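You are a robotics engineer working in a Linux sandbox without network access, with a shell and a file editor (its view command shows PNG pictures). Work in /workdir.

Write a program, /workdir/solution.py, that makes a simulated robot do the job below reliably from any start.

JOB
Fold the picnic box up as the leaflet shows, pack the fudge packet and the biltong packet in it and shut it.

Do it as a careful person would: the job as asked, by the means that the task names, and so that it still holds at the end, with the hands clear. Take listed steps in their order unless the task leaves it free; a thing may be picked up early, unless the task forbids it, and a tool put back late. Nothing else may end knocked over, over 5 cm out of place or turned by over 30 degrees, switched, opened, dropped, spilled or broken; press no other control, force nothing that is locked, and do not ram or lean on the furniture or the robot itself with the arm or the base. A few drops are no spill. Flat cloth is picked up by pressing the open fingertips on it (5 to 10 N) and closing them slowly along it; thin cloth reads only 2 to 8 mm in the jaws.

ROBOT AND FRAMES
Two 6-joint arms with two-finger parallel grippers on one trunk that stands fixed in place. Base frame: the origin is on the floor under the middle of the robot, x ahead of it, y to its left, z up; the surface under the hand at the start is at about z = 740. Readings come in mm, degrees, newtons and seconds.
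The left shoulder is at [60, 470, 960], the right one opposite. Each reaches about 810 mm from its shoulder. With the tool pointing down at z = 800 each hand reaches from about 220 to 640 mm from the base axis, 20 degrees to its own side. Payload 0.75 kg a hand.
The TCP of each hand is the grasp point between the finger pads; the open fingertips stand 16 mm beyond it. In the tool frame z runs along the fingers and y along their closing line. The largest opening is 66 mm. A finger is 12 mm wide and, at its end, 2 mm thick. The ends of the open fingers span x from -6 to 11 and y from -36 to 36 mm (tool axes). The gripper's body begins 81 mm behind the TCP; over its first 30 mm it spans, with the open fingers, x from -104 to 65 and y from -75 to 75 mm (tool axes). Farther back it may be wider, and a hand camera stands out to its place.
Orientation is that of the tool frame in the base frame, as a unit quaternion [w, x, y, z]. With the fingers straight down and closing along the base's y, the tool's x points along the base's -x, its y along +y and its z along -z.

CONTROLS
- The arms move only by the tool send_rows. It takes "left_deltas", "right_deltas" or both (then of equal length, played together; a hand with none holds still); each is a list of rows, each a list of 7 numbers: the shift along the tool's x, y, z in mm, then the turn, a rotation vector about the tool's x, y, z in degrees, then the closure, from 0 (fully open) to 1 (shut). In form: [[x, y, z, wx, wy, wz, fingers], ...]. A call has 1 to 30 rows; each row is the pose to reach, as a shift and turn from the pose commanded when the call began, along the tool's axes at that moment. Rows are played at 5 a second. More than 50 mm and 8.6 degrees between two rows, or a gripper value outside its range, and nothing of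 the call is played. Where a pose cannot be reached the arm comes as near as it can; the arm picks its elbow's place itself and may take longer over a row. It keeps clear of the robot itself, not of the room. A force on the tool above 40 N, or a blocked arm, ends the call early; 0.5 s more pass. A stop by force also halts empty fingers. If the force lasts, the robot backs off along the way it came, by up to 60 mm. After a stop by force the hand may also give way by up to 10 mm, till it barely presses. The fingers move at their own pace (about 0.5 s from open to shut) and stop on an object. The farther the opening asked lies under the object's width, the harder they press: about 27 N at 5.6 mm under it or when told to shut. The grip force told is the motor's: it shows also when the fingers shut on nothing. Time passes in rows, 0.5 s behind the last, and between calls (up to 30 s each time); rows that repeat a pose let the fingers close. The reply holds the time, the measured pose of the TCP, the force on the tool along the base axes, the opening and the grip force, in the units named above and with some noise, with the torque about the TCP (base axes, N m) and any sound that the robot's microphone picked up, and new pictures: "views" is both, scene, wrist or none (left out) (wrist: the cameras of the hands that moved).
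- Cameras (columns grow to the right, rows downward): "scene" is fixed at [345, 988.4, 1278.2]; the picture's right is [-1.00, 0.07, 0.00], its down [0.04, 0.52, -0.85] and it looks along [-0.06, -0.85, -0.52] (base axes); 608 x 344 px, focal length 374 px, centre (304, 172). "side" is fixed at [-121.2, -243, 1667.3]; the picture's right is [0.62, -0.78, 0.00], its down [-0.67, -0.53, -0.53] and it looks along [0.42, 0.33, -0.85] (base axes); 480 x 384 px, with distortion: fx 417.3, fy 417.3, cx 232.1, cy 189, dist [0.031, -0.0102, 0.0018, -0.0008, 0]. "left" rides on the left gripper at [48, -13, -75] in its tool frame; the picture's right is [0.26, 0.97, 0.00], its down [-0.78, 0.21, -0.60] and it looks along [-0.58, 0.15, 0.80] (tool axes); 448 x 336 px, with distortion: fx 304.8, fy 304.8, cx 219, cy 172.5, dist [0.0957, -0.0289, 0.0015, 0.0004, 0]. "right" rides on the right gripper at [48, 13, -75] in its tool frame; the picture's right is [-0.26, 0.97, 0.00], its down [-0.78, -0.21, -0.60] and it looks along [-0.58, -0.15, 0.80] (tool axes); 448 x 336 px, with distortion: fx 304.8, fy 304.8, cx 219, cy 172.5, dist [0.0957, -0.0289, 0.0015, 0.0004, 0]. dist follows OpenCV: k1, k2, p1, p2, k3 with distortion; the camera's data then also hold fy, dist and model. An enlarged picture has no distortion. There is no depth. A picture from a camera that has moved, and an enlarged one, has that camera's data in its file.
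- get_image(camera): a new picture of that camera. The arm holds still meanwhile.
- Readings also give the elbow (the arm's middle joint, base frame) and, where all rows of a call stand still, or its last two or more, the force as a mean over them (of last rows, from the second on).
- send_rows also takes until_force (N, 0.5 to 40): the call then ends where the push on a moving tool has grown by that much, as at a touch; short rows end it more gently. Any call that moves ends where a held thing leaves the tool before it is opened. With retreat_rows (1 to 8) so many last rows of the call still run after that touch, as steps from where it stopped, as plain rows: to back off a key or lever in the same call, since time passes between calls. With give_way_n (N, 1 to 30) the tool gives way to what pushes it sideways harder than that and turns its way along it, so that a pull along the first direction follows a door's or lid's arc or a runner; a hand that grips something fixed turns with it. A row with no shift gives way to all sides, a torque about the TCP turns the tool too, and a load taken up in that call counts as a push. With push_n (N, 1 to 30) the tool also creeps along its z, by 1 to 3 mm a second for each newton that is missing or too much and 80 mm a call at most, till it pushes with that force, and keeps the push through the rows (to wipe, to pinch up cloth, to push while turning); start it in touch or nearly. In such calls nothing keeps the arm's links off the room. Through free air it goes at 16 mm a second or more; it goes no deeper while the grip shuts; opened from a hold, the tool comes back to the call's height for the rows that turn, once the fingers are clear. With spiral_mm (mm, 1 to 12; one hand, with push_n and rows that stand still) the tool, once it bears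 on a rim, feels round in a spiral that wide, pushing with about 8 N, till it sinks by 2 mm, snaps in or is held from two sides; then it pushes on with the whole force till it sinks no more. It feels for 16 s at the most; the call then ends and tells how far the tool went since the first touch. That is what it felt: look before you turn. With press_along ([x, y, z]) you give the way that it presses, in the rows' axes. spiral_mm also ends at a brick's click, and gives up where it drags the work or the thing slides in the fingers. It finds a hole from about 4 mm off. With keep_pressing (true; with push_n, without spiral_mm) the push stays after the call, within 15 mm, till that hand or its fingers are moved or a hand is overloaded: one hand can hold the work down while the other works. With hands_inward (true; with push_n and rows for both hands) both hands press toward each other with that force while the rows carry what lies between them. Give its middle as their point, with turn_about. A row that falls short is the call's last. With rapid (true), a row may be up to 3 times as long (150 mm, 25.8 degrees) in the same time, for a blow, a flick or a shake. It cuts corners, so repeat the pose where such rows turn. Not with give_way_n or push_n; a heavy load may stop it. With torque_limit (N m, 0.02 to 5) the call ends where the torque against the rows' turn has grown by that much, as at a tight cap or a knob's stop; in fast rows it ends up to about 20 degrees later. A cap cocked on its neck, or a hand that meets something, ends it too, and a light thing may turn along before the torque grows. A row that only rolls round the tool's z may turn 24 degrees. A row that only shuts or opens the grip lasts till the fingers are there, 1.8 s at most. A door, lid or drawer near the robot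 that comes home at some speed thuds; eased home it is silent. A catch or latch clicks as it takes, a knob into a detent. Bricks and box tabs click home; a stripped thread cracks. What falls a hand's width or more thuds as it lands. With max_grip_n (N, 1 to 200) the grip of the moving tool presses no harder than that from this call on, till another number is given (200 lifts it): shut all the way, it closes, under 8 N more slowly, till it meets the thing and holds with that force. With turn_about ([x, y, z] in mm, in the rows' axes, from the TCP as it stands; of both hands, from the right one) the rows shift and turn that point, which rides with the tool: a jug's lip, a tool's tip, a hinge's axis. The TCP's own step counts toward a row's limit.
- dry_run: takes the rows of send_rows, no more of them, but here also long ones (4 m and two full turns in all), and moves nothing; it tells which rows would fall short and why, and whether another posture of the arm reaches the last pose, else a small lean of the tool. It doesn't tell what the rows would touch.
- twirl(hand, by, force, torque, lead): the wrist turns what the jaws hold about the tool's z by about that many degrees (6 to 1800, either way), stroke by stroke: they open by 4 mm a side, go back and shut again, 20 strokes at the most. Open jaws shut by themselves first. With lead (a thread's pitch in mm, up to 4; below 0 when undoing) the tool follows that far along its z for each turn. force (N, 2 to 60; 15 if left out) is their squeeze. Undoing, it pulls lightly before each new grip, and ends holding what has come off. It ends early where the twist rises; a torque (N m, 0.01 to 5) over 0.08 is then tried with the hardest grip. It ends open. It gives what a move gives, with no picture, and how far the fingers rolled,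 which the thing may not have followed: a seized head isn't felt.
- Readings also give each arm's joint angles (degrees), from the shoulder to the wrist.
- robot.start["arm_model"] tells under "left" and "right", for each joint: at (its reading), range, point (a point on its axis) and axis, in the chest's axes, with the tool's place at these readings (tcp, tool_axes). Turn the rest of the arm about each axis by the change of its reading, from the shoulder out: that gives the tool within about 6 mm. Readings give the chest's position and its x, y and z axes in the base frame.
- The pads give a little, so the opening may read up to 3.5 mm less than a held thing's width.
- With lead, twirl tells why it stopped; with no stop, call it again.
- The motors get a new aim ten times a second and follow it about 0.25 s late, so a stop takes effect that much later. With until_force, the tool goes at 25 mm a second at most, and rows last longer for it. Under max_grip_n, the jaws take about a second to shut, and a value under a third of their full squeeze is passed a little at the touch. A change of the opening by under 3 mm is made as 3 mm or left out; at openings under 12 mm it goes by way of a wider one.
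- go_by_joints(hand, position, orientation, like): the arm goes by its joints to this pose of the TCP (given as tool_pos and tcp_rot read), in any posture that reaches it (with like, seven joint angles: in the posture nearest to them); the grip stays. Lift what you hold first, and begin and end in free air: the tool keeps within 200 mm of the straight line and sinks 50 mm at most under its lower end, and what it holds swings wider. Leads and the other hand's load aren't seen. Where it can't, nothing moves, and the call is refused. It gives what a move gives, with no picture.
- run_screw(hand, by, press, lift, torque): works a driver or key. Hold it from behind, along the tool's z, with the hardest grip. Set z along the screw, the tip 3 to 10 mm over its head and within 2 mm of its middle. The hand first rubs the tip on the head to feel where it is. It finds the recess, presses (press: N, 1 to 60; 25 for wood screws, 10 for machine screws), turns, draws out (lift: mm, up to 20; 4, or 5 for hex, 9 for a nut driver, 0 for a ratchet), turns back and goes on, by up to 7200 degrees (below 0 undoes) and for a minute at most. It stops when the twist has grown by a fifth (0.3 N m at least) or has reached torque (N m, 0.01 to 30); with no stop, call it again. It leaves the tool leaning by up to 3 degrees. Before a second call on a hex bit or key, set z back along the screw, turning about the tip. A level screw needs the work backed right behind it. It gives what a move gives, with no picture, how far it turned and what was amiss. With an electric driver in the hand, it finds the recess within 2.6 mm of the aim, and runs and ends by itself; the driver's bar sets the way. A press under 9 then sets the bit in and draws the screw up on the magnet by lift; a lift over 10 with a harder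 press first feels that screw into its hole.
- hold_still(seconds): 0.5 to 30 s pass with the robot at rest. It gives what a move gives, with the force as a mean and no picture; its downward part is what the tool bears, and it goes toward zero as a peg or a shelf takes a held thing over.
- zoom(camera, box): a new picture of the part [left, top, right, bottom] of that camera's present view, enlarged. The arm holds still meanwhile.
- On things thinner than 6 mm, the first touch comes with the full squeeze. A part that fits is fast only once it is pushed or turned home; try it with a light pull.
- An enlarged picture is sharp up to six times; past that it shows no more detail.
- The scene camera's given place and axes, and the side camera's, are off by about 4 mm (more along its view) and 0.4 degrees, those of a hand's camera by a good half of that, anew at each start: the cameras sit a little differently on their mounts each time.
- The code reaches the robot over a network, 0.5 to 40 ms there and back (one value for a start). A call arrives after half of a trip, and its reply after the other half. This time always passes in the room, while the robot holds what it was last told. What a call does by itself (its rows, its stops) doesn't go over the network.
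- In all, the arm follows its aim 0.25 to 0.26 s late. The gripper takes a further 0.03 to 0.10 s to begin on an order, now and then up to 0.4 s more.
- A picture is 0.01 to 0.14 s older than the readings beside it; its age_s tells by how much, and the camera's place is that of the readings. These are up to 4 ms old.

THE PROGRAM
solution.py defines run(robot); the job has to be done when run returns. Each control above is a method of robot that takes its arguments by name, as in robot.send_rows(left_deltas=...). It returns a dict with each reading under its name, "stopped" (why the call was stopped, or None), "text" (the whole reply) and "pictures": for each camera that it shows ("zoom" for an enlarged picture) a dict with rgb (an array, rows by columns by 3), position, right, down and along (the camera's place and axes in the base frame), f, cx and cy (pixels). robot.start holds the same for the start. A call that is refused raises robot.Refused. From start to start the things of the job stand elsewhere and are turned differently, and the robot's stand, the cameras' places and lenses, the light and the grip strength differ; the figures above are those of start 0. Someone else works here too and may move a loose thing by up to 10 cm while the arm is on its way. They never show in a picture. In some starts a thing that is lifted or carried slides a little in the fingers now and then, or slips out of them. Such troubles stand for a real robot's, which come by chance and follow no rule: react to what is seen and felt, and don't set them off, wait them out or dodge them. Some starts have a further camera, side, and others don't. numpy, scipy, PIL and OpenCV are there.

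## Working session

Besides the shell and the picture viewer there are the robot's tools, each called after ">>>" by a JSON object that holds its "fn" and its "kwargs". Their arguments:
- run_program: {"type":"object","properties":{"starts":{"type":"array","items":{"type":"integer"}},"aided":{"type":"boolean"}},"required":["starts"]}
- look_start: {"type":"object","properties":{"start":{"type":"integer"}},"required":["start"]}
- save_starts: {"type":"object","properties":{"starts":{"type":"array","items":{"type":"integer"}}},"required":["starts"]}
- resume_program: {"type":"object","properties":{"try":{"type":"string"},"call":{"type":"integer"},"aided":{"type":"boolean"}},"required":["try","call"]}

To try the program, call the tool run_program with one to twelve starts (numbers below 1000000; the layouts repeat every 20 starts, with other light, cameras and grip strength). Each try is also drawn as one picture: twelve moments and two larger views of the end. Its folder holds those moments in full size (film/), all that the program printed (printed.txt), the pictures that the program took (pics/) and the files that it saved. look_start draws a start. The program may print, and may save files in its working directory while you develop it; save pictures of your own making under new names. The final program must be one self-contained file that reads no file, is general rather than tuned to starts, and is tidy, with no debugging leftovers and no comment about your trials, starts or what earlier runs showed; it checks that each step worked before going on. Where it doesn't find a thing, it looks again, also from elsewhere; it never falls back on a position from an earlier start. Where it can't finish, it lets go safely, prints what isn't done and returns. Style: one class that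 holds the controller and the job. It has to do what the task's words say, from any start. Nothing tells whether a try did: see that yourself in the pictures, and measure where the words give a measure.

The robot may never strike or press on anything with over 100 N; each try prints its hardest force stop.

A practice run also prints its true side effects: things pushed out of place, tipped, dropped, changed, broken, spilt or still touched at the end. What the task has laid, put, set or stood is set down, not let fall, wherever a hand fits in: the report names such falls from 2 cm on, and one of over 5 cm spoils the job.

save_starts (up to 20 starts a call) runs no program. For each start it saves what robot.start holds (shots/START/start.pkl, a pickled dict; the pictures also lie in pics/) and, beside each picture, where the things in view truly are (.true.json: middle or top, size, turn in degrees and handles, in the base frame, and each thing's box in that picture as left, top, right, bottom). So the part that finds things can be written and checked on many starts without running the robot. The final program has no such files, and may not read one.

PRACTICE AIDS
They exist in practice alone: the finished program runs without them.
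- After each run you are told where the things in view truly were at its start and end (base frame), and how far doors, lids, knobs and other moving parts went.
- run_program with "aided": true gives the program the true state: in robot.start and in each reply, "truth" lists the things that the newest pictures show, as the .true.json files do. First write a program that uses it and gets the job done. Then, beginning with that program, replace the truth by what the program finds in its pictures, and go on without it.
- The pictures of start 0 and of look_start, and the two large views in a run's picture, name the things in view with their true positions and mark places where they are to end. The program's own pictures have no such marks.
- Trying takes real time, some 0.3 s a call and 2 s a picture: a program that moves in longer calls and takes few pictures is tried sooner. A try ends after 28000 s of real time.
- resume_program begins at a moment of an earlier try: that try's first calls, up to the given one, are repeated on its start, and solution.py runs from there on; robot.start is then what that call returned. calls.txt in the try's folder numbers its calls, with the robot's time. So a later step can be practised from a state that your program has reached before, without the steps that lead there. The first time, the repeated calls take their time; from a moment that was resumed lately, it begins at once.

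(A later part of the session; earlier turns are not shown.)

```bash
cd /workdir; cat dev/lib.py dev/kin.py dev/vis.py dev/prim.py
```

```text
import numpy as np, pickle, math
from scipy.spatial.transform import Rotation as Rot
np.set_printoptions(precision=1,suppress=True,linewidth=200)
H=('left','right')
def q2R(q): return Rot.from_quat([q[1],q[2],q[3],q[0]]).as_matrix()
def R2q(R):
    q=Rot.from_matrix(R).as_quat(); return [float(q[3]),float(q[0]),float(q[1]),float(q[2])]
def rv(v): return Rot.from_rotvec(np.radians(np.asarray(v,float))).as_matrix()
def lg(R): return np.degrees(Rot.from_matrix(R).as_rotvec())
def Rx(a): return rv([a,0,0])
def Ry(a): return rv([0,a,0])
def Rz(a): return rv([0,0,a])
DOWN=np.diag([-1.,1,-1])
def A(*a): return np.array(a,float)
class Ctl:
    def __init__(s,robot):
        s.robot=robot; s.r=robot.start; s.log=[]; RS=globals().get('RESUME'); s.RS=RS; s.two=None
        if RS and 'left_tool_pos' not in s.r: s.r=RS['r']
        s.cams=RS['cams'] if RS else {n:dict(p,shape=p['rgb'].shape) for n,p in robot.start['pictures'].items()}
        s.cmd={h:s.meas(h) for h in H}
        s.g={h:float(np.clip(1-s.r[h+'_finger_gap']/66,0,1)) for h in H}
        for h in H:
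            if s.r[h+'_grasp_force']>5: s.g[h]=1.0
        s.truth={}; s.call0=0
        if RS:
            s.cmd={h:(np.array(p),np.array(R)) for h,(p,R) in RS['cmd'].items()}; s.truth=RS['truth']; s.g=RS['g'] or s.g; s.call0=RS['call']
        s.note(robot.start); s.log[0].update(call0=s.call0,cams=s.cams)
        if RS: s.log[0].update(s.r,cmd=dict(s.cmd),two=RS['two'],g=dict(s.g),truth=[dict(t,name=k) for k,t in s.truth.items()])
    def note(s,r):
        if 'left_tool_pos' in r: s.r=r
        for t in r.get('truth',[]) or []: s.truth[t['name'].replace('picnic box ','')]=dict(t,t=r.get('time'))
        s.log.append(dict(r,wall=__import__("time").time()))
        return r
    def save(s): pickle.dump(s.log,open('log.pkl','wb'))
    def meas(s,h): return np.array(s.r[h+'_tool_pos'],float),q2R(s.r[h+'_tcp_rot'])
    def force(s,h): return np.array(s.r[h+'_force'],float)
    def play(s,paths,**kw):
        n=max(len(p) for p in paths.values())
        paths={h:list(p)+[p[-1]]*(n-len(p)) for h,p in paths.items()}
        views=kw.pop('views',None); fine={h:[] for h in paths}
        for i in range(n):
            prev={h:(p[i-1][:2] if i else s.cmd[h]) for h,p in paths.items()}
            m=max(max(1,math.ceil(np.linalg.norm(p[i][0]-prev[h][0])/47),math.ceil(np.linalg.norm(lg(prev[h][1].T@p[i][1]))/8.2)) for h,p in paths.items())
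            for h,p in paths.items():
                (p0,R0),(p1,R1,g)=prev[h],p[i]; fine[h]+=[(p0+(p1-p0)*j/m,R0@rv(lg(R0.T@R1)*j/m),g) for j in range(1,m+1)]
        paths=fine; n=len(next(iter(fine.values())))
        for k in range(0,n,30):
            args={}
            for h,p in paths.items():
                p0,R0=s.cmd[h]
                args[h+'_deltas']=[[float(x) for x in (*(R0.T@(q-p0)),*lg(R0.T@R),g)] for q,R,g in p[k:k+30]]
            if views and k+30>=n: args['views']=views
            r=s.note(s.robot.send_rows(**args,**kw))
            for h,p in paths.items():
                q,R,g=p[k:k+30][-1]; s.cmd[h]=(q,R); s.g[h]=g
            s.log[-1].update(cmd=dict(s.cmd),hands=list(paths),g=dict(s.g),two=s.two.state() if s.two else None)
            if r['stopped']:
                print('STOPPED',r['stopped'][:90]); import re
                rest={h:paths[h][k+int((re.findall(r'row (\d+)',r['stopped']) or [1])[0])-1:] if h in paths else [(*s.cmd[h],s.g[h])] for h in H}
                for h in H: s.cmd[h]=s.meas(h)
                if 'left the tool' in r['stopped']: return s.play(rest,**kw)
                break
        return r
    def line(s,h,wps,mm=30,deg=6,hold=0):
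        p0,R0=s.cmd[h]; g=s.g[h]; out=[]
        for w in wps:
            p,R,g1=(list(w)+[None,None])[:3]
            p=p0 if p is None else np.asarray(p,float); R=R0 if R is None else R
            g1=g if g1 is None else g1
            d=lg(R0.T@R)
            n=max(1,math.ceil(np.linalg.norm(p-p0)/mm),math.ceil(np.linalg.norm(d)/deg))
            out+=[(p0+(p-p0)*i/n,R0@rv(d*i/n),g1) for i in range(1,n+1)]
            p0,R0,g=p,R,g1
        return out+[out[-1]]*hold
    def go(s,h,p=None,R=None,g=None,mm=30,deg=6,hold=0,**kw):
        return s.play({h:s.line(h,[(p,R,g)],mm,deg,hold)},**kw)
    def both(s,l,r,mm=30,deg=6,hold=0,**kw):
        return s.play({'left':s.line('left',[l],mm,deg,hold),'right':s.line('right',[r],mm,deg,hold)},**kw)
    def st(s,h,tag=''):
        p,R=s.meas(h); c,C=s.cmd[h]
        print(f"{tag} t={s.r['time']:.1f} {h} p={p} cmd-p={c-p} rot={lg(C@R.T)} F={s.force(h)} gap={s.r[h+'_finger_gap']} gf={s.r[h+'_grasp_force']}")
    def pic(s,cam):
        r=s.note(s.robot.get_image(camera=cam)); return r['pictures'][cam]
    def zoom(s,cam,box):
        r=s.note(s.robot.zoom(camera=cam,box=[float(b) for b in box])); return r['pictures']['zoom']
    def zoom_at(s,cam,P,width):
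        c=s.cams[cam] if cam in('scene','side') else s.pic(cam)
        d=np.asarray(P,float)-c['position']; z=d@c['along']
        u=c['cx']+c['f']*(d@c['right'])/z; v=c['cy']+c['f']*(d@c['down'])/z
        hh,ww=(c['shape'] if 'shape' in c else c['rgb'].shape)[:2]; w=width/2*c['f']/z; h=w*hh/ww
        return s.zoom(cam,[max(0,u-w),max(0,v-h),min(ww,u+w),min(hh,v+h)])
    def angles(s):
        return {k:t['now'] for k,t in s.truth.items() if 'now' in t and t['t']==s.log[-1].get('time')}
SH={'left':A(60,470,960),'right':A(60,-470,960)}
SG={'left':A(-1,1,1,-1,1,-1),'right':A(1,1,1,1,1,1)}
UP=A(60,0,300); FORE=300.; HAND=200.
def joints_of(r,h): return np.array(r[h+'_joint angles'],float)[[0,1,3,4,5,6]]*SG[h]
def fk(h,q,full=False):
    R1=Rz(q[0]); R2=R1@Ry(q[1]); e=SH[h]+R2@UP
    R3=R2@Ry(q[2]); w=e+R3@A(0,0,FORE)
    R4=R3@Rz(q[3]); R5=R4@Ry(q[4]); R6=R5@Rz(q[5])
    p=w+R6@A(0,0,HAND)
    if not full: return p,R6
    ax=[A(0,0,1),R1[:,1],R1[:,1],R3[:,2],R4[:,1],R5[:,2]]; pt=[SH[h],SH[h],e,w,w,w]
    J=np.array([np.r_[np.cross(a,p-o),a] for a,o in zip(ax,pt)]).T
    return p,R6,J,e,w
def ik(h,p,R):
    w=p-R[:,2]*HAND-SH[h]
    q0=math.degrees(math.atan2(w[1],w[0])); r=math.hypot(w[0],w[1]); d=math.hypot(r,w[2]); L=math.hypot(60,300)
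    cb=(d*d-L*L-FORE*FORE)/(2*L*FORE)
    if abs(cb)>1: return None
    b=math.acos(cb); a=math.atan2(r,w[2])-math.atan2(FORE*math.sin(b),L+FORE*math.cos(b))
    off=math.atan2(60,300); q1=math.degrees(a-off); q2=math.degrees(b+off)
    M=(Rz(q0)@Ry(q1+q2)).T@R
    q4=math.degrees(math.acos(np.clip(M[2,2],-1,1)))
    q3=math.degrees(math.atan2(M[1,2],M[0,2])); q5=math.degrees(math.atan2(M[2,1],-M[2,0]))
    return A(q0,q1,q2,q3,q4,q5)
LIM=np.array([[-175,175],[-104,70],[2,178],[-175,175],[-105,126],[-175,175]],float)
def qcmd(c,h): return ik(h,*c.cmd[h])
def jpath(c,h,qs,g=None,mm=35,deg=7):
    q0=qcmd(c,h); out=[]; g=c.g[h] if g is None else g
    for q1 in qs:
        n=1
        while True:
            P=[fk(h,q0+(q1-q0)*i/n) for i in range(n+1)]
            if all(np.linalg.norm(a[0]-b[0])<=mm and np.linalg.norm(lg(a[1].T@b[1]))<=deg for a,b in zip(P,P[1:])): break
            n+=1
        out+=[(p,R,g) for p,R in P[1:]]; q0=q1
    return out
import cv2
TH=2.8
def mir(P): return [(-u,v) for u,v in P][::-1]
def flipv(P): return [(u,-v) for u,v in P][::-1]
_side=[(86.5,-88.3),(139.7,-88.3),(139.7,88.3),(86.5,88.3)]
_ear=[(89.5,88.2),(137.7,88.2),(137.7,128),(127.7,147.5),(89.5,147.5)]
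_wing=[(82.2,151),(90,152.5),(99.5,158.5),(109,169),(118,183),(126.7,200),(126.7,293),(82.2,310.5)]
PAN={ # parent, hinge point, hinge axis, outline (ccw)
 'base':(None,(0,0),(1,0),[(-86.5,-91.5),(86.5,-91.5),(86.5,91.7),(-86.5,91.7)]),
 'right side':('base',(86.5,0),(0,-1),_side),
 'left side':('base',(-86.5,0),(0,1),mir(_side)),
 'right back ear':('right side',(0,88.2),(1,0),_ear),
 'left back ear':('left side',(0,88.2),(1,0),mir(_ear)),
 'right front ear':('right side',(0,-88.2),(-1,0),flipv(_ear)),
 'left front ear':('left side',(0,-88.2),(-1,0),mir(flipv(_ear))),
 'front wall':('base',(0,-91.5),(-1,0),[(-88,-144.5),(88,-144.5),(88,-91.5),(-88,-91.5)]),
 'wall top':('front wall',(0,-144.5),(-1,0),[(-84,-151.3),(84,-151.3),(84,-144.5),(-84,-144.5)]),
 'inner wall':('wall top',(0,-151.3),(-1,0),[(-81.5,-202.5),(-66,-202.5),(-63.5,-205.3),(-32.5,-205.3),(-30,-202.5),(30,-202.5),(32.5,-205.3),(63.5,-205.3),(66,-202.5),(81.5,-202.5),(83.7,-151.3),(-83.7,-151.3)]),
 'back wall':('base',(0,91.7),(1,0),[(-86.5,91.7),(86.5,91.7),(86.5,144.7),(-86.5,144.7)]),
 'lid':('back wall',(0,144.7),(1,0),[(-82.2,144.7),(82.2,144.7),(82.2,318.1),(-82.2,318.1)]),
 'right lid wing':('lid',(82.2,0),(0,-1),_wing),
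 'left lid wing':('lid',(-82.2,0),(0,1),mir(_wing)),
 'lid flap':('lid',(0,318.1),(1,0),[(-77.5,318.1),(77.5,318.1),(65.7,361.5),(-65.7,361.5)]),
}
def poses(ang):
    T={}
    for n,(par,p,a,_) in PAN.items():
        if par is None: T[n]=(np.eye(3),A(0,0,TH/2)); continue
        R0,t0=T[par]; R=rv(A(*a,0)*ang.get(n,0.)); o=A(*p,0)
        T[n]=(R0@R,t0+R0@(o-R@o))
    return T
def project(cam,Pc):
    x=Pc[...,0]/Pc[...,2]; y=Pc[...,1]/Pc[...,2]
    if 'dist' in cam:
        k1,k2,p1,p2,k3=cam['dist']; r2=np.minimum(x*x+y*y,1.5); s=1+k1*r2+k2*r2*r2+k3*r2**3
        x,y=x*s+2*p1*x*y+p2*(r2+2*x*x),y*s+p1*(r2+2*y*y)+2*p2*x*y
    return np.stack([cam['cx']-.5+cam['f']*x,cam['cy']-.5+cam.get('fy',cam['f'])*y],-1)
def camRt(cam):
    M=np.stack([cam['right'],cam['down'],cam['along']],1); U,_,V=np.linalg.svd(M)
    return U@V,np.array(cam['position'],float)
def draw(cam,Rc,tc,ang,scale=2,img=None,col=(0,0,255)):
    if img is None: img=cv2.resize(cam['rgb'],None,fx=scale,fy=scale,interpolation=cv2.INTER_CUBIC)
    T=poses(ang)
    for n,(_,_,_,poly) in PAN.items():
        R,t=T[n]; P=np.c_[np.array(poly),np.full(len(poly),TH/2)]@R.T+t
        for a,b in zip(P,np.roll(P,-1,0)):
            Pc=(np.linspace(a,b,12)-tc)@Rc
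            ok=(Pc[:,2]>10)&(np.hypot(Pc[:,0],Pc[:,1])<1.2*Pc[:,2])
            if ok.sum()>1: cv2.polylines(img,[((project(cam,Pc[ok])+.5)*scale*8-4).astype(np.int32)],False,col,1,cv2.LINE_AA,3)
    return img
def flat_samples(step=5):
    m=np.zeros((6200,3200),np.uint8); out=[]
    polys=[np.array(v[3],float) for v in PAN.values()]
    def inside(p): return any(cv2.pointPolygonTest(P.astype('f'),(float(p[0]),float(p[1])),False)>=0 for P in polys)
    for P in polys:
        for a,b in zip(P,np.roll(P,-1,0)):
            L=np.linalg.norm(b-a)
            if L<8: continue
            d=(b-a)/L; n=A(d[1],-d[0])
            for s in np.arange(3,L-2.9,step):
                p=a+d*s
                if not inside(p+n*1) and not inside(p+n*7): out.append(np.r_[p,d,n])
    return np.array(out)
FS=flat_samples()
def fit_flat(cam,Rc,tc,sig_t=15.,sig_r=5.,verbose=False):
    rgb=cv2.GaussianBlur(cam['rgb'].astype('f'),(0,0),0.8)
    S=rgb.sum(2); F=(rgb[...,0]-rgb[...,1])/(S+40); hh,ww=S.shape
    R0,t0=Rc.copy(),tc.copy()
    P=np.c_[FS[:,:2],np.full(len(FS),TH)]; D=np.c_[FS[:,2:4],0*FS[:,0]]; N=np.c_[FS[:,4:6],0*FS[:,0]]
    for rng in (60,40,25,12,6,4,4):
        Pp=P.copy(); vis=((tc-P)*N).sum(1)>0; Pp[vis,2]=TH/2
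        Pc=(Pp-tc)@Rc; ok=(Pc[:,2]>20)&(np.hypot(Pc[:,0],Pc[:,1])<1.0*Pc[:,2])
        Pp,Pc=Pp[ok],Pc[ok]; x=project(cam,Pc); d=project(cam,Pc+D[ok]@Rc)-x; d/=np.linalg.norm(d,axis=1)[:,None]
        n=np.c_[d[:,1],-d[:,0]]; n*=np.sign(((project(cam,Pc+N[ok]@Rc)-x)*n).sum(1))[:,None]
        s=np.arange(-rng-6,rng+6.1,.5); X=(x[:,None]+s[None,:,None]*n[:,None]).astype('f')
        f=cv2.remap(F,X[...,0],X[...,1],cv2.INTER_LINEAR,borderValue=np.nan); br=cv2.remap(S,X[...,0],X[...,1],cv2.INTER_LINEAR,borderValue=0)
        g=f[:,9:-15]-f[:,15:-9]; wide=f[:,:-24]-f[:,24:]
        good=(br[:,:-24]>130)&(br[:,24:]>100)&(wide>0.05)&(f[:,:-24]<0.16)
        g=np.where(good&np.isfinite(g),g,0); k=(g*np.exp(-(s[12:-12]/rng/1.5)**2)).argmax(1); i=np.arange(len(k))
        sel=g[i,k]>0.02; e=s[12:-12][k]
        if sel.sum()<8: return Rc,tc,0,9,None
        Pp,n,tgt=Pp[sel],n[sel],(x+e[:,None]*n)[sel]
        for it in range(6):
            res=lambda R,t:((project(cam,(Pp-t)@R)-tgt)*n).sum(1)
            r=res(Rc,tc); J=np.stack([(res(Rc,tc+e*.01)-r)/.01 for e in np.eye(3)]+[(res(rv(e*.01)@Rc,tc)-r)/.01 for e in np.eye(3)],1)
            sc=max(0.7,rng/4/(1+it*.5)); w=1/(1+(r/sc)**2)**2/sc**2*0.3
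            pr=np.r_[tc-t0,lg(Rc@R0.T)]; Wp=np.diag([1/sig_t**2]*3+[1/sig_r**2]*3)
            Hs=J.T@(J*w[:,None])+Wp; dx=-np.linalg.solve(Hs,J.T@(w*r)+Wp@pr)
            tc=tc+dx[:3]; Rc=rv(dx[3:])@Rc
    inl=np.abs(r)<1.5
    return Rc,tc,int(inl.sum()),float(np.sqrt(np.mean(r[inl]**2))) if inl.any() else 9,(Pp[inl],n[inl],tgt[inl])
def upright(n,sign=1):
    # tool pointing down, +y finger (sign 1) on the side n
    z=A(0,0,-1); y=n*sign; return np.c_[np.cross(y,z),y,z]
def lean(n,a): return rv(np.cross(n,A(0,0,1))*a)   # turns n upward by a
def pinch(T,a,hp,n,Ln,sign,top,rest=0,grip=8,lk=None,N=22,steps=None):
    c=T.c; e=6.5; gap=min(66,Ln*math.cos(math.radians(rest))+e+9); foot=hp-n*e; foot[2]=742.8; R0=upright(n,sign); r0=-math.degrees(math.asin(2.8/gap))
    tip=lambda g:TIP(-sign*g/2)
    T.go(a,a.joint(foot+A(0,0,45),lean(n,r0)@R0,1-gap/66,tip(gap)))
    T.go(a,a.line([(foot+A(0,0,6),)],tip(gap),10)); T.settle(a)
    T.go(a,a.line([(foot,),(None,None,None,(0,0,-N))],tip(gap),3))
    h=Ln*math.sin(math.radians(rest)); g=e+Ln*math.cos(math.radians(rest))
    P=a.line([(foot,None,1)],tip(g)); T.go(a,P*7,max_grip_n=grip); lk and lk('shut')
    for goal in steps or [top]:
        P=[]
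        while rest<goal-1e-6:
            rest=min(goal,rest+3); b=math.radians(rest); x,z=e+Ln*math.cos(b),Ln*math.sin(b)-2.8; g=math.sqrt(x*x+z*z-h*h)
            Rn=lean(n,math.degrees(math.atan2(z,x)-math.atan2(h,g)))@R0; q=a.ik(foot-Rn@tip(g),Rn); P.append((q,1,a.F,a.bend(q,a.F,tip(g))))
        T.go(a,P); lk and lk(goal)
    g=c.r[a.h+'_finger_gap']; g1=min(66,g+5)
    T.go(a,a.line([(foot,None,1-g1/66)],tip(g1))*2,max_grip_n=200); T.go(a,a.line([(foot,None,None,Z3),(foot+A(0,0,8),)],tip(g1),dF=9))
    T.go(a,a.line([(foot+A(0,0,45),lean(n,8)@R0)],tip(g1),15,5))
def arcp(hp,n,a,r,H=0,V=0):
    b=math.radians(a); return (hp+n*(r*math.cos(b)+1.4*math.sin(b))+A(0,0,r*math.sin(b)-1.4*math.cos(b)),None,None,-H*n+A(0,0,V))
```

```bash
cd /workdir; cat dev/st1.py dev/st2.py dev/st3.py
```

```text
def sd(a): return math.sin(math.radians(a))
def cd(a): return math.cos(math.radians(a))
class X:
    def __init__(s,c,cal):
        s.c=c; s.T=Two(c,cal); s.L,s.R=s.T.L,s.T.R; s.S=Scene(c,s.T)
    def W(s,*p): return s.S.W(*p)
    def look(s,tag,at=(0,0,40),w=400,cam='scene'): s.S.look(tag,cam,at,w); s.S.upd()
    def ang(s,n): return s.c.truth[n]['now']
    def go(s,a,wps,pt=Z3,mm=25,deg=6,dF=5,**kw): return s.T.go(a,a.line(wps,pt,mm,deg,dF),**kw)
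    def hop(s,a,p,R,g,pt,z=830):
        p0,R0=a.goal(); p0=p0+R0@pt
        if p0[2]<z-3: s.go(a,[(A(p0[0],p0[1],z),None,None,Z3)],pt,dF=99)
        s.T.go(a,a.joint(A(p[0],p[1],max(z,p[2])),R,g,pt))
        if p[2]<z: s.go(a,[(p,)],pt,20)
    def hold(s,a,u,v,R,N=25,z=830,F=Z3):
        t=TIP(); s.hop(a,s.W(u,v,14),s.S.Q@R,1,t,z); s.go(a,[(s.W(u,v,2.8),),(None,None,None,F+A(0,0,-N))],t,5)
    def free(s,a,z=830):
        t=TIP(); s.go(a,[(None,None,None,Z3)],t,dF=10); p,R=a.goal(); p=p+R@t; s.go(a,[(A(p[0],p[1],z),)],t)
    def aside(s,a):
        k=1 if a.h=='left' else -1; s.free(a); R=a.goal()[1]; s.T.go(a,a.joint(A(350,s.S.B[1]+k*210,850),Rx(-k*20)@DOWN,None,TIP()))
    def track(s,a,pts,R,side):
        # pts: (point, gap, force[, R]) for the finger on that side of the hand
        out=[]
        for p,g,F,*r in pts:
            R=r[0] if r else R; t=TIP(side*g/2); q=a.ik(p-R@t,R); F=A(*F); out.append((q,1-g/66,F,a.bend(q,F,t)))
        return out
    def off(s,a,o,n): return (a.at(o)-a.goal()[0]-a.goal()[1]@o)@n
    def wait(s,t): s.c.note(s.c.robot.hold_still(seconds=t))
    def side(s,k,presses=((145,10),)):
        name='right side' if k>0 else 'left side'; L,R=s.L,s.R; Q=s.S.Q; n=Q@A(k,0,0)
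        s.hold(R,-60*k,0,Rx(35)@DOWN if k>0 else Rz(-15)@Rx(42)@Rz(15)@DOWN,F=3*n); hp=lambda:s.W(86.5*k,42,1.4); P=lambda b,r:arcp(hp(),n,b,r)[0]; N=lambda b:-n*sd(b)+A(0,0,cd(b))
        r,o,Rh=s.lift(L,P,n,53.2,-k,lambda:s.ang(name),G=58 if k>0 else 66,roll=4 if k>0 else 2); s.stroke(L,P,n,53.2,o,r,60)
        s.T.go(L,s.track(L,[(P(b,r),g,-H*n) for g,b,r,H in ((50,72,45,5),(42,85,42,4),(34,100,42,4),(26,112,42,4))],Rh,-k))
        for top,t in presses:
            s.T.go(L,s.track(L,[(P(b,43),22 if b<130 else 14,F*N(b)) for b,F in ((112,4),(122,4.5),(133,5),(139,6),(145,7),(150,11),(153,13)) if b<=top],Rh,-k))
            if t: s.wait(t)
            s.look(f'over {top} {t}',(60*k,0,40),300)
            s.T.go(L,s.track(L,[(P(b,43),g,F*N(b)) for b,g,F in ((135,22,3),(120,26,1),(105,34,0),(90,42,0),(75,50,0),(65,58,0))],Rh,-k))
        s.go(L,[(P(65,43)+A(0,0,40),)],o); s.aside(L); s.free(R); s.look('rest',(60*k,0,40),300)
    def ear(s,a,ku,kv,tilt=20):
        name=f"{'right' if ku>0 else 'left'} {'back' if kv>0 else 'front'} ear"; Q=s.S.Q; sign=-ku*kv
        R=Q@Rx(-kv*tilt)@upright(A(ku,0,0),sign); R0=Q@Rx(-kv*tilt)@Ry(5*ku)@upright(A(ku,0,0),sign); P=lambda u,v,z:s.W(u*ku,v*kv,z); o=TIP(sign*22.5)
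        s.hop(a,P(116,124,62),R0,1-45/66,o)
        s.go(a,[(P(116,124,15),),(P(88,126,15),),(P(75,122,15),),(P(64,113,16),),(P(57,100,18),R),(P(55,84,22),)],o,9)
        s.T.go(a,s.track(a,[(P(55,84,22),g,Z3) for g in (34,23,13,13)],R,sign)+s.track(a,[(P(u,v,24),g,Z3) for u,v,g in ((45,92,13),(48,100,13),(50,104,26),(51,105,40),(52,105,54),(52,105,66),(52,103,66),(51,97,66),(49,88,66),(48,78,66),(48,66,66),(50,54,66))],R,-sign))
        s.T.go(a,[(a.ik(P(87,54,24)-R@TIP(),R),g,Z3,np.zeros(6)) for g in (.2,.4,.6,.8,1,1,1)]); s.wait(2); s.look('flat',(70*ku,90*kv,30),260); print('   gap',s.c.r[a.h+'_finger_gap'],s.c.r[a.h+'_grasp_force'])
        s.T.go(a,a.stay(.6)+a.stay(.3)); s.go(a,[(P(87,54,90),)],TIP(),16); s.look(name)
    def ears(s):
        L,R=s.L,s.R
        s.hold(R,0,-20,Rx(32)@DOWN,20); s.ear(L,1,1); s.ear(L,-1,1); s.aside(L); s.aside(R)
        s.hold(L,0,20,Rx(-32)@DOWN,20); s.ear(R,1,-1,32); s.ear(R,-1,-1,20); s.aside(R); s.free(L)
    def stroke(s,a,P,n,Ln,o,r,top,H=6):
        Z=A(0,0,1); e=P(r,Ln); h=min(e[2]-740,9); z=e[2]-740-h; out=P(0,Ln+8)
        s.go(a,[(out+Z*(z+3),),(out+Z*z,None,None,(0,0,-3 if z<.5 else 0))],o,5)
        V=7 if z<.5 else 1; s.go(a,[(e-Z*h,None,None,-H*n*.5-V*Z),(None,None,None,-H*n-V*Z),(None,None,None,-H*n)],o,3,dF=3)
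        s.go(a,[(P(b,Ln)-Z*h,None,None,-H*n) for b in np.linspace(r+3,top,int((top-r)/6)+1)],o)
        print(f'   stroke from {r} to {top}: off {s.off(a,o,n):.1f} gf {s.c.r[a.h+"_grasp_force"]} tip',s.S.inv(a.at(o)))
    def lift(s,a,P,n,Ln,sign,rest,G=50,roll=5,H=6,top=40,need=6,pre=np.eye(3)):
        o=TIP(sign*G/2); R=pre@lean(n,-roll)@upright(n,sign); Z=A(0,0,1)
        s.hop(a,P(0,Ln+8)+Z*9,R,1-G/66,o)
        for k in range(6):
            r=rest()
            if r>=need: return r,o,R
            s.stroke(a,P,n,Ln,o,r,top,H)
            s.go(a,[(P(top*.6,Ln),None,None,-2*n),(P(top*.3,Ln+4),None,None,Z3),(P(0,Ln+10)+Z*10,)],o,8,dF=3); s.look('lift',s.S.inv(P(0,0)),260)
        raise RuntimeError('no lift')
    def precrease(s,held=False):
        L,R=s.L,s.R; Q=s.S.Q; n=Q@A(0,-1,0); Z=A(0,0,1)
        if not held: s.hold(L,0,-103,Rx(-45)@DOWN)
        P=lambda b,r:arcp(s.W(0,-144.5,1.4)+6.8*(n*cd(b/2)+Z*sd(b/2)),n,b,r)[0]
        r0=s.lift(R,P,n,51.2,-1,lambda:s.ang('wall top')+s.ang('inner wall'),top=48,need=6,H=7,roll=15)[0]
        U=lean(n,-40)@upright(n,-1); G=24; o=TIP(-G/2); h=P(r0,51.2)[2]-740; r1=51.2-.8*h
        s.go(R,[(P(0,66)+Z*12,U,1-G/66),(P(0,62)+Z*3,),(P(0,60)+Z,None,None,(0,0,-2))],o,8)
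        s.go(R,[(P(0,r1)+Z,None,None,-4*n-Z)]+[(P(b,r),None,None,-3*n) for b,r in ((6,r1-1),(14,min(r1-2,44)),(24,41),(36,40),(50,40),(65,40),(80,40),(95,40))],o,8,dF=2)
        s.T.go(R,s.track(R,[(P(b,38),g,3*(-n*sd(b)+Z*cd(b))) for b,g in ((105,18),(115,12),(125,6),(135,0),(143,0),(150,0))],U,-1)); o=TIP(); s.wait(3); s.look('pre',(0,-120,30),300)
        s.go(R,[(P(130,42),None,None,Z3),(P(95,45),),(P(70,60),),(P(70,60)+Z*30,)],o,15,dF=9); s.free(L); s.look('pre2',(0,-120,30),300)
    def front(s):
        L,R=s.L,s.R; Q=s.S.Q; n=Q@A(0,-1,0); Z=A(0,0,1); h0=s.W(0,-91.5,1.4); U=upright(n,-1); o=TIP(-33)
        s.hold(L,0,10,Rx(-35)@DOWN)
        P=lambda b,r:arcp(h0,n,b,r)[0]
        s.hop(R,P(0,85)+Z*70,lean(n,-45)@U,0,o); s.go(R,[(P(0,85)+Z*20,),(P(0,70)+Z*5,),(P(0,64)+Z*1.5,None,None,(0,0,-3))],o,8); s.look('ready',(0,-120,30),300)
        s.go(R,[(P(0,55)+Z*1.5,None,None,-4*n-Z)]+[(P(b,r),None,None,-4*n) for b,r in ((8,52),(16,50),(25,47),(35,45))],o,4); s.look('35',(0,-120,30),300)
        s.go(R,[(P(b,44),None,None,-3.5*n) for b in (45,55,65,75,86)],o,6); s.look('86',(0,-90,30),300)
        D=lambda v,z:h0-n*v+Z*z; pts=[]
        for zo,vi,zi in ((42,46,82),(38,45,73),(35,43,65),(32,39,56),(30,35,48),(28,31,41),(28,27,36),(28,22,32),(28,17,29.5),(28,12,28)):
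            vo=-3.5; pts.append((D(vo,zo),math.hypot(vi-vo,zi-zo),-4*n-Z*(zi<66)*3,lean(n,-math.degrees(math.atan2(zi-zo,vi-vo)))@U))
        for k in (0,5):
            s.T.go(R,s.track(R,pts[k:k+5],None,-1)); s.look('down',(0,-90,30),300); s.tips(R)
        s.go(R,[(D(3.4,20),U,None,-4*n)],TIP(),4); r=s.T.go(R,R.stay(1)*4); print(r['text']); s.look('pinch',(0,-90,30),300); s.tips(R)
        s.T.go(R,R.stay(.6)*2); s.go(R,[(None,None,None,Z3),(D(3.4,90),)],TIP()); s.look('front',(0,-90,30),300)
    def tips(s,a): s.S.tips(a)
    def drag(s,x,y,yaw,grips,N=12):
        t=TIP(); T=s.T; hands=[a for a,*_ in grips]; z=A(0,0,-N)
        for a,u,v,R in grips: s.hop(a,s.W(u,v,14),R,1,t)
        T.settle(*hands); T.run(**{a.h[0].upper():a.line([(s.W(u,v,2.8),),(None,None,None,z)],t,5) for a,u,v,R in grips})
        loc=[s.S.inv(a.at(t)) for a in hands]; B1,Q1=A(x,y,740),Rz(yaw); mu=.3
        for it in range(5):
            now=[a.at(t) for a in hands]; end=[B1+Q1@p for p in loc]; err=max(np.linalg.norm((a-b)[:2]) for a,b in zip(now,end)); print('   drag',it,err,now)
            if err<3.5: break
            d0=now[0]-now[1]; d1=end[0]-end[1]; turn=math.degrees(math.atan2(d0[0]*d1[1]-d0[1]*d1[0],d0[:2]@d1[:2])); n=math.ceil(err/12)+1; P={}
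            for a,p in zip(hands,now):
                m0,m1=sum(now)/2,sum(end)/2; way=[m0+(m1-m0)*f+Rz(turn*f)@(p-m0) for f in np.linspace(0,1,n+1)]; R=a.goal()[1]; P[a.h[0].upper()]=[]
                for p0,p1 in zip(way,way[1:]):
                    d=(p1-p0)*A(1,1,0); p1=A(p1[0],p1[1],742.8); P[a.h[0].upper()]+=s.track(a,[(p1,0,z+d/np.linalg.norm(d)*min(1,np.linalg.norm(d)*n/err*1.5)*mu*N)],R,1)
            T.run(**P); mu+=.08
        T.run(**{a.h[0].upper():s.track(a,[(A(*a.at(t)[:2],h),0,F) for h,F in ((742.8,z),(742.8,z/2),(744,Z3),(755,Z3),(785,Z3),(815,Z3))],a.goal()[1],1) for a in hands}); s.look('dragged',(0,50,0),700)
    def limit(s,a,R,g,pt,y,z=740):
        # nearest x that the point can take
        p0,R0=s.c.cmd[a.h]; lo,hi=170,290
        while hi-lo>2:
            x=(lo+hi)/2; rows=[[float(v) for v in (*(R0.T@(A(*P)-R@pt-p0)),*lg(R0.T@R),g)] for P in ((330,y,860),(330,y,z),(x,y,z))]
            r=s.c.note(s.c.robot.dry_run(**{a.h+'_deltas':rows}))
            if any('short' in k for k in r): lo=x
            else: hi=x
        return hi
    def side2(s,k,top=145,t=10):
        name='right side' if k>0 else 'left side'; L,R=s.L,s.R; Q=s.S.Q; n=Q@A(k,0,0); Z=A(0,0,1)
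        s.hold(R,-60*k,0,Rx(35)@DOWN if k>0 else Rz(-15)@Rx(42)@Rz(15)@DOWN,F=3*n); hp=lambda:s.W(86.5*k,15,1.4); P=lambda b,r:arcp(hp(),n,b,r)[0]; N=lambda b:-n*sd(b)+A(0,0,cd(b))
        o=A(8,0,16); Rh=Q@Rz(180)@DOWN
        s.hop(L,P(0,61)+Z*9,Rh,1,o)
        for i in range(4):
            r=s.ang(name)
            if r>6: break
            s.stroke(L,P,n,53.2,o,r,40); s.look('up',(86*k,15,20),200)
            s.go(L,[(P(24,53),None,None,-2*n),(P(12,57),None,None,Z3),(P(0,63)+Z*10,)],o,8,dF=3); s.look('lift',(86*k,15,20),200)
        else: raise RuntimeError('no lift')
        s.stroke(L,P,n,53.2,o,r,60); s.look('60',(86*k,15,20),200)
        s.go(L,[(P(b,r),None,None,-H*n) for b,r,H in ((72,45,5),(85,42,4),(100,42,4))]+[(P(b,43),None,None,F*N(b)) for b,F in ((112,4),(122,4.5),(133,5),(139,6),(145,7))],o)
        s.wait(t); s.look(f'over {top} {t}',(60*k,0,40),300)
        s.go(L,[(P(b,43),None,None,F*N(b)) for b,F in ((135,3),(120,1),(105,0),(90,0),(75,0),(65,0))]+[(P(65,43)+Z*40,)],o); s.aside(L); s.free(R); s.look('rest',(60*k,0,40),300)
    def front2(s,held=False,F=5,dv=0,dz=0,fine=True):
        L,R=s.L,s.R; Q=s.S.Q; n=Q@A(0,-1,0); Z=A(0,0,1); U=upright(n,-1); lk=lambda t:s.look(t,(0,-100,40),300)
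        if not held: s.hold(L,0,10,Rx(-35)@DOWN)
        P=lambda b,r:arcp(s.W(0,-91.5,1.4),n,b,r)[0]
        r0=s.lift(R,P,n,111,-1,lambda:s.ang('front wall')+(s.ang('wall top')+s.ang('inner wall'))/2,top=42,need=5,H=6,roll=15)[0]
        h0=s.W(0,-91.5+dv,1.4+dz); P=lambda b,r:arcp(h0,n,b,r)[0]; V=lambda a:lean(n,-a)@U; o=TIP(-25); e=P(r0,111)[2]-740; r1=111-.5*(e-3)
        s.go(R,[(P(0,121)+Z*3,V(28)),(P(0,r1)+Z*2,None,None,-2.5*n)],o,6)
        s.go(R,[(P(b,r),V(a),None,-2*n) for b,r,a in ((8,r1-4,30),(18,r1-8,35),(30,92,40),(45,88,45),(60,86,45),(72,86,45))],o,14); lk('72')
        s.go(R,[(P(50,95),None,None,Z3),(P(30,110),),(P(20,142),)],o,20); s.T.go(R,R.stay(1)*2); lk('rest'); r0=s.ang('front wall'); h0=s.W(0,-91.5+dv,1.4+dz)
        fl=lambda b:P(b,111)-(n*cd(59)+Z*sd(59))*28 if b<59 else P(b,83+(b-59)*.3)
        s.go(R,[(fl(r0)+n*10,),(fl(r0),None,None,-2*n)],TIP(2),10)
        s.T.go(R,s.track(R,[(fl(b),float(np.clip((b-45)*1.4,0,50)),-2*n) for b in np.linspace(r0+5,88,9)],V(45),1)); lk('up')
        D=lambda v,z:h0-n*v+Z*z; pts=[]
        for vo,zo,vi,zi,H,V in ((-32,58,3,93,3,0),(-26,57,9,92,4,1),(-19,55,16,89,3,1),(-12,51,24,84,2,1),(-9,47,30,78,1,1),(-7,42,35,70,1,2),(-6,38,38,62,1,2),(-5,36,40,55,1,3),(-4,33,40,47,1,F),(-3,31,38,39,2,F),(-2,29,34,33,2,3),(-2,27,28,27,3,2),(-2,24,21,24,3,0),(-2,22,15,22,3,0)):
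            pts.append((D(vo,zo),math.hypot(vi-vo,zi-zo),-H*n-Z*V,lean(n,-math.degrees(math.atan2(zi-zo,vi-vo)))@U))
        for i,j in ((0,5),(5,8),(8,11),(11,14)):
            s.T.go(R,s.track(R,pts[i:j],None,-1)); lk('down'); fine and s.tips(R)
        s.go(R,[(D(3.4,14),U,1-22/66,-2*n),(D(3.4,9),)],TIP(),4); lk('low'); r=s.T.go(R,R.stay(1)*4); print(r['text'][-300:]); lk('pinch'); s.tips(R)
        s.T.go(R,R.stay(.6)*2); s.go(R,[(None,None,None,Z3),(D(3.4,90),)],TIP()); lk('front')
    def nudge(s,a,k,v=30):
        n=s.S.Q@A(k,0,0); sg=1; R=s.S.Q@Rx(-15)@upright(A(1,0,0),sg); o=TIP(sg*k*20)
        s.hop(a,s.W(108*k,v,42),R,1-40/66,o); s.go(a,[(s.W(87*k,v,42),)],o,5); s.go(a,[(s.W(98*k,v,45),),(s.W(98*k,v,90),)],o,15); s.look('nudge')
class X(X):
    def front2(s,held=False,dv=0,dz=0,fine=True,stop=False,up=4,a0=-12,a1=0,zt=15):
        L,R=s.L,s.R; Q=s.S.Q; n=Q@A(0,-1,0); Z=A(0,0,1); U=upright(n,-1); lk=lambda t:s.look(t,(0,-100,40),300)
        if not held: s.hold(L,0,40,Rx(-35)@DOWN,18)
        P=lambda b,r:arcp(s.W(0,-91.5,1.4),n,b,r)[0]
        r0=s.lift(R,P,n,111,-1,lambda:s.ang('front wall')+(s.ang('wall top')+s.ang('inner wall'))/2,top=42,need=3,H=6,roll=15)[0]
        h0=s.W(0,-91.5+dv,1.4+dz); P=lambda b,r:arcp(h0,n,b,r)[0]; V=lambda a:lean(n,-a)@U; o=TIP(-25); e=P(r0,111)[2]-740; r1=111-.5*(e-3)
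        s.go(R,[(P(0,121)+Z*3,V(28)),(P(0,r1)+Z*2,None,None,-2.5*n)],o,6)
        s.go(R,[(P(b,r),V(a),None,-2*n) for b,r,a in ((8,r1-4,30),(18,r1-8,35),(30,92,40),(45,88,45),(60,86,45),(72,86,45))],o,14); lk('72')
        s.go(R,[(P(50,95),None,None,Z3),(P(30,110),),(P(20,142),)],o,20); s.T.go(R,R.stay(1)*2); lk('rest'); r0=s.ang('front wall'); h0=s.W(0,-91.5+dv,1.4+dz)
        fl=lambda b:P(b,111)-(n*cd(59)+Z*sd(59))*28 if b<59 else P(b,83+(b-59)*.3)
        s.go(R,[(fl(r0)+n*10,),(fl(r0),None,None,-2*n)],TIP(2),10)
        s.T.go(R,s.track(R,[(fl(b),float(np.clip((b-45)*1.4,0,50)),-2*n) for b in np.linspace(r0+5,88,9)],V(45),1)); lk('up')
        D=lambda v,z:h0-n*v+Z*z; pts=[]
        for vo,zo,vi,zi,H,V in ((-32,58,3,93,3,0),(-26,56,10,93,4,1),(-20,52,18,90,3,1),(-14,47,26,85,2,1),(-11,42,33,79,1,1),(-9,36,39,71,1,2),(-7,30,43,62,1,2),(-6,25,45,54,1,3),(-5,21,45,46,1,4),(-4,18,43,37,1,4),(-3,16,39,29,1,3),(-2,15,34,23,2,2),(-2,15,29,18,3,1),(-2,15,25,15.5,3,0)):
            pts.append((D(vo,zo),math.hypot(vi-vo,zi-zo),-H*n-Z*V,lean(n,-math.degrees(math.atan2(zi-zo,vi-vo)))@U))
        for i,j in ((0,5),(5,8),(8,11),(11,14)):
            s.T.go(R,s.track(R,pts[i:j],None,-1)); lk('down'); fine and s.tips(R)
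        tl=lambda a:lean(n,-a)@U; vo=lambda a:-2+min(a,0)*.65
        s.T.go(R,s.track(R,[(D(vo(a0*f),zt),25+abs(a0)*.6*f*(a0<0),-2*n,tl(a0*f)) for f in (.5,1)],U,-1)); lk('low')
        r=s.T.go(R,s.track(R,[(D(vo(a)+2*f,zt),g,-2*n+Z*up,tl(a)) for f,g in ((0,22),(.1,18),(.25,14),(.4,11),(.6,7.5),(.8,7.5),(1,7.5),(1,7.5)) for a in [a0+(a1-a0)*f]],U,-1)); lk('pinch'); fine and s.tips(R); s.hear(r)
        if stop: return
        for grip,push in ((200,12),(200,22),(200,26)):
            r=s.go(R,[(D(3.4,13),U,None,-2*n-Z*push)],TIP(),max_grip_n=grip); lk(f'low {grip} {push}'); fine and s.tips(R); s.hear(r)
            if s.ang('wall top')>86: break
        s.go(R,[(D(3.4,13),U,None,-2*n)],TIP(),max_grip_n=200); lk('low')
        s.T.go(R,R.stay(.6)*2); s.go(R,[(None,None,None,Z3),(D(3.4,90),)],TIP()); lk('front')
    def hear(s,r):
        for k in r:
            if not k.startswith(('left','right','chest','time','stopped','text','pictures','truth')): print('   HEAR',k,r[k])
class X(X):
    def side(s,k,top=164,t=4):
        name='right side' if k>0 else 'left side'; L,R=s.L,s.R; Q=s.S.Q; n=Q@A(k,0,0)
        s.hold(R,-60*k,0,Rx(35)@DOWN if k>0 else Rz(-15)@Rx(42)@Rz(15)@DOWN,20,F=3*n); hp=lambda:s.W(86.5*k,42,1.4); P=lambda b,r:arcp(hp(),n,b,r)[0]; N=lambda b:-n*sd(b)+A(0,0,cd(b))
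        r,o,Rh=s.lift(L,P,n,53.2,-k,lambda:s.ang(name),G=58 if k>0 else 66,roll=4 if k>0 else 2); s.stroke(L,P,n,53.2,o,r,60)
        s.T.go(L,s.track(L,[(P(b,r),g,-H*n) for g,b,r,H in ((50,72,45,5),(42,85,42,4),(34,100,42,4),(26,112,42,4))]+[(P(b,43),20,F*N(b)) for b,F in ((122,4.5),(133,5),(139,6),(145,8),(150,11),(155,14),(160,16))],Rh,-k))
        F=16; o=TIP(-k*10)
        for i in range(3):
            e=(L.at(o)-P(top,43))@A(0,0,1); print('   high by',round(e,1)); s.look('deep',(60*k,0,40),300); s.tips(L)
            if e<2: break
            F=min(F+3,25); s.go(L,[(P(top,43),None,None,F*N(top))],o)
        s.wait(t); s.look(f'over {top} {t}',(60*k,0,40),300)
        s.T.go(L,s.track(L,[(P(b,43),g,F*N(b)) for b,g,F in ((148,20,6),(135,22,3),(120,26,1),(105,34,0),(92,42,0),(80,44,0))],Rh,-k))
        s.go(L,[(s.W(88*k,42,44),),(s.W(80*k,42,48),),(s.W(80*k,42,85),)],TIP(k*22),9); s.aside(L); s.free(R); s.look('rest',(60*k,0,40),300)
    def ear(s,a,ku,kv,tilt=20):
        name=f"{'right' if ku>0 else 'left'} {'back' if kv>0 else 'front'} ear"; Q=s.S.Q; sign=-ku*kv
        R=Q@Rx(-kv*tilt)@upright(A(ku,0,0),sign); R0=Q@Rx(-kv*tilt)@Ry(5*ku)@upright(A(ku,0,0),sign); P=lambda u,v,z:s.W(u*ku,v*kv,z); o=TIP(sign*27.5)
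        s.hop(a,P(128,120,62),R0,1-55/66,o); s.go(a,[(P(128,120,15),)],o,12); o=TIP(sign*22.5)
        s.go(a,[(P(112,122,15),None,1-45/66),(P(88,126,15),),(P(75,122,15),),(P(64,113,16),),(P(57,100,18),R),(P(55,84,22),)],o,9)
        s.T.go(a,s.track(a,[(P(55,84,22),g,Z3) for g in (34,23,13,13)],R,sign)+s.track(a,[(P(u,v,24),g,Z3) for u,v,g in ((45,92,13),(48,100,13),(50,104,26),(51,105,40),(52,105,54),(52,105,66),(52,103,66),(51,97,66),(49,88,66),(48,78,66),(48,66,66),(50,54,66))],R,-sign))
        s.T.go(a,[(a.ik(P(85,54,24)-R@TIP(),R),g,Z3,np.zeros(6)) for g in (.2,.4,.6,.8,1,1,1)]); s.wait(1); s.look('flat',(70*ku,90*kv,30),260); print('   gap',s.c.r[a.h+'_finger_gap'],s.c.r[a.h+'_grasp_force'])
        s.T.go(a,s.track(a,[(P(88,54,z),g,Z3) for g,z in ((14,24),(22,24),(30,28),(38,34),(44,44),(44,58),(44,74),(44,90))],R,sign)); s.look(name)
    def nudge(s,a,k,v=30,tilt=-15):
        n=s.S.Q@A(k,0,0); sg=1; R=s.S.Q@Rx(tilt)@upright(A(1,0,0),sg); o=TIP(sg*k*20)
        s.hop(a,s.W(106*k,v,42),R,1-40/66,o); s.go(a,[(s.W(86*k,v,42),None,None,-n)],o,5); s.look('pushed'); s.go(a,[(s.W(98*k,v,45),None,None,Z3),(s.W(98*k,v,90),)],o,15); s.look('nudge')
    def ears(s):
        L,R=s.L,s.R
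        s.hold(L,0,20,Rx(-32)@DOWN,18); s.ear(R,1,-1,32); s.ear(R,-1,-1,20); s.aside(R); s.aside(L)
        s.hold(R,0,-20,Rx(32)@DOWN,18); s.ear(L,1,1); s.ear(L,-1,1); s.nudge(L,-1,50); s.nudge(L,1,50); s.aside(L); s.aside(R)
```

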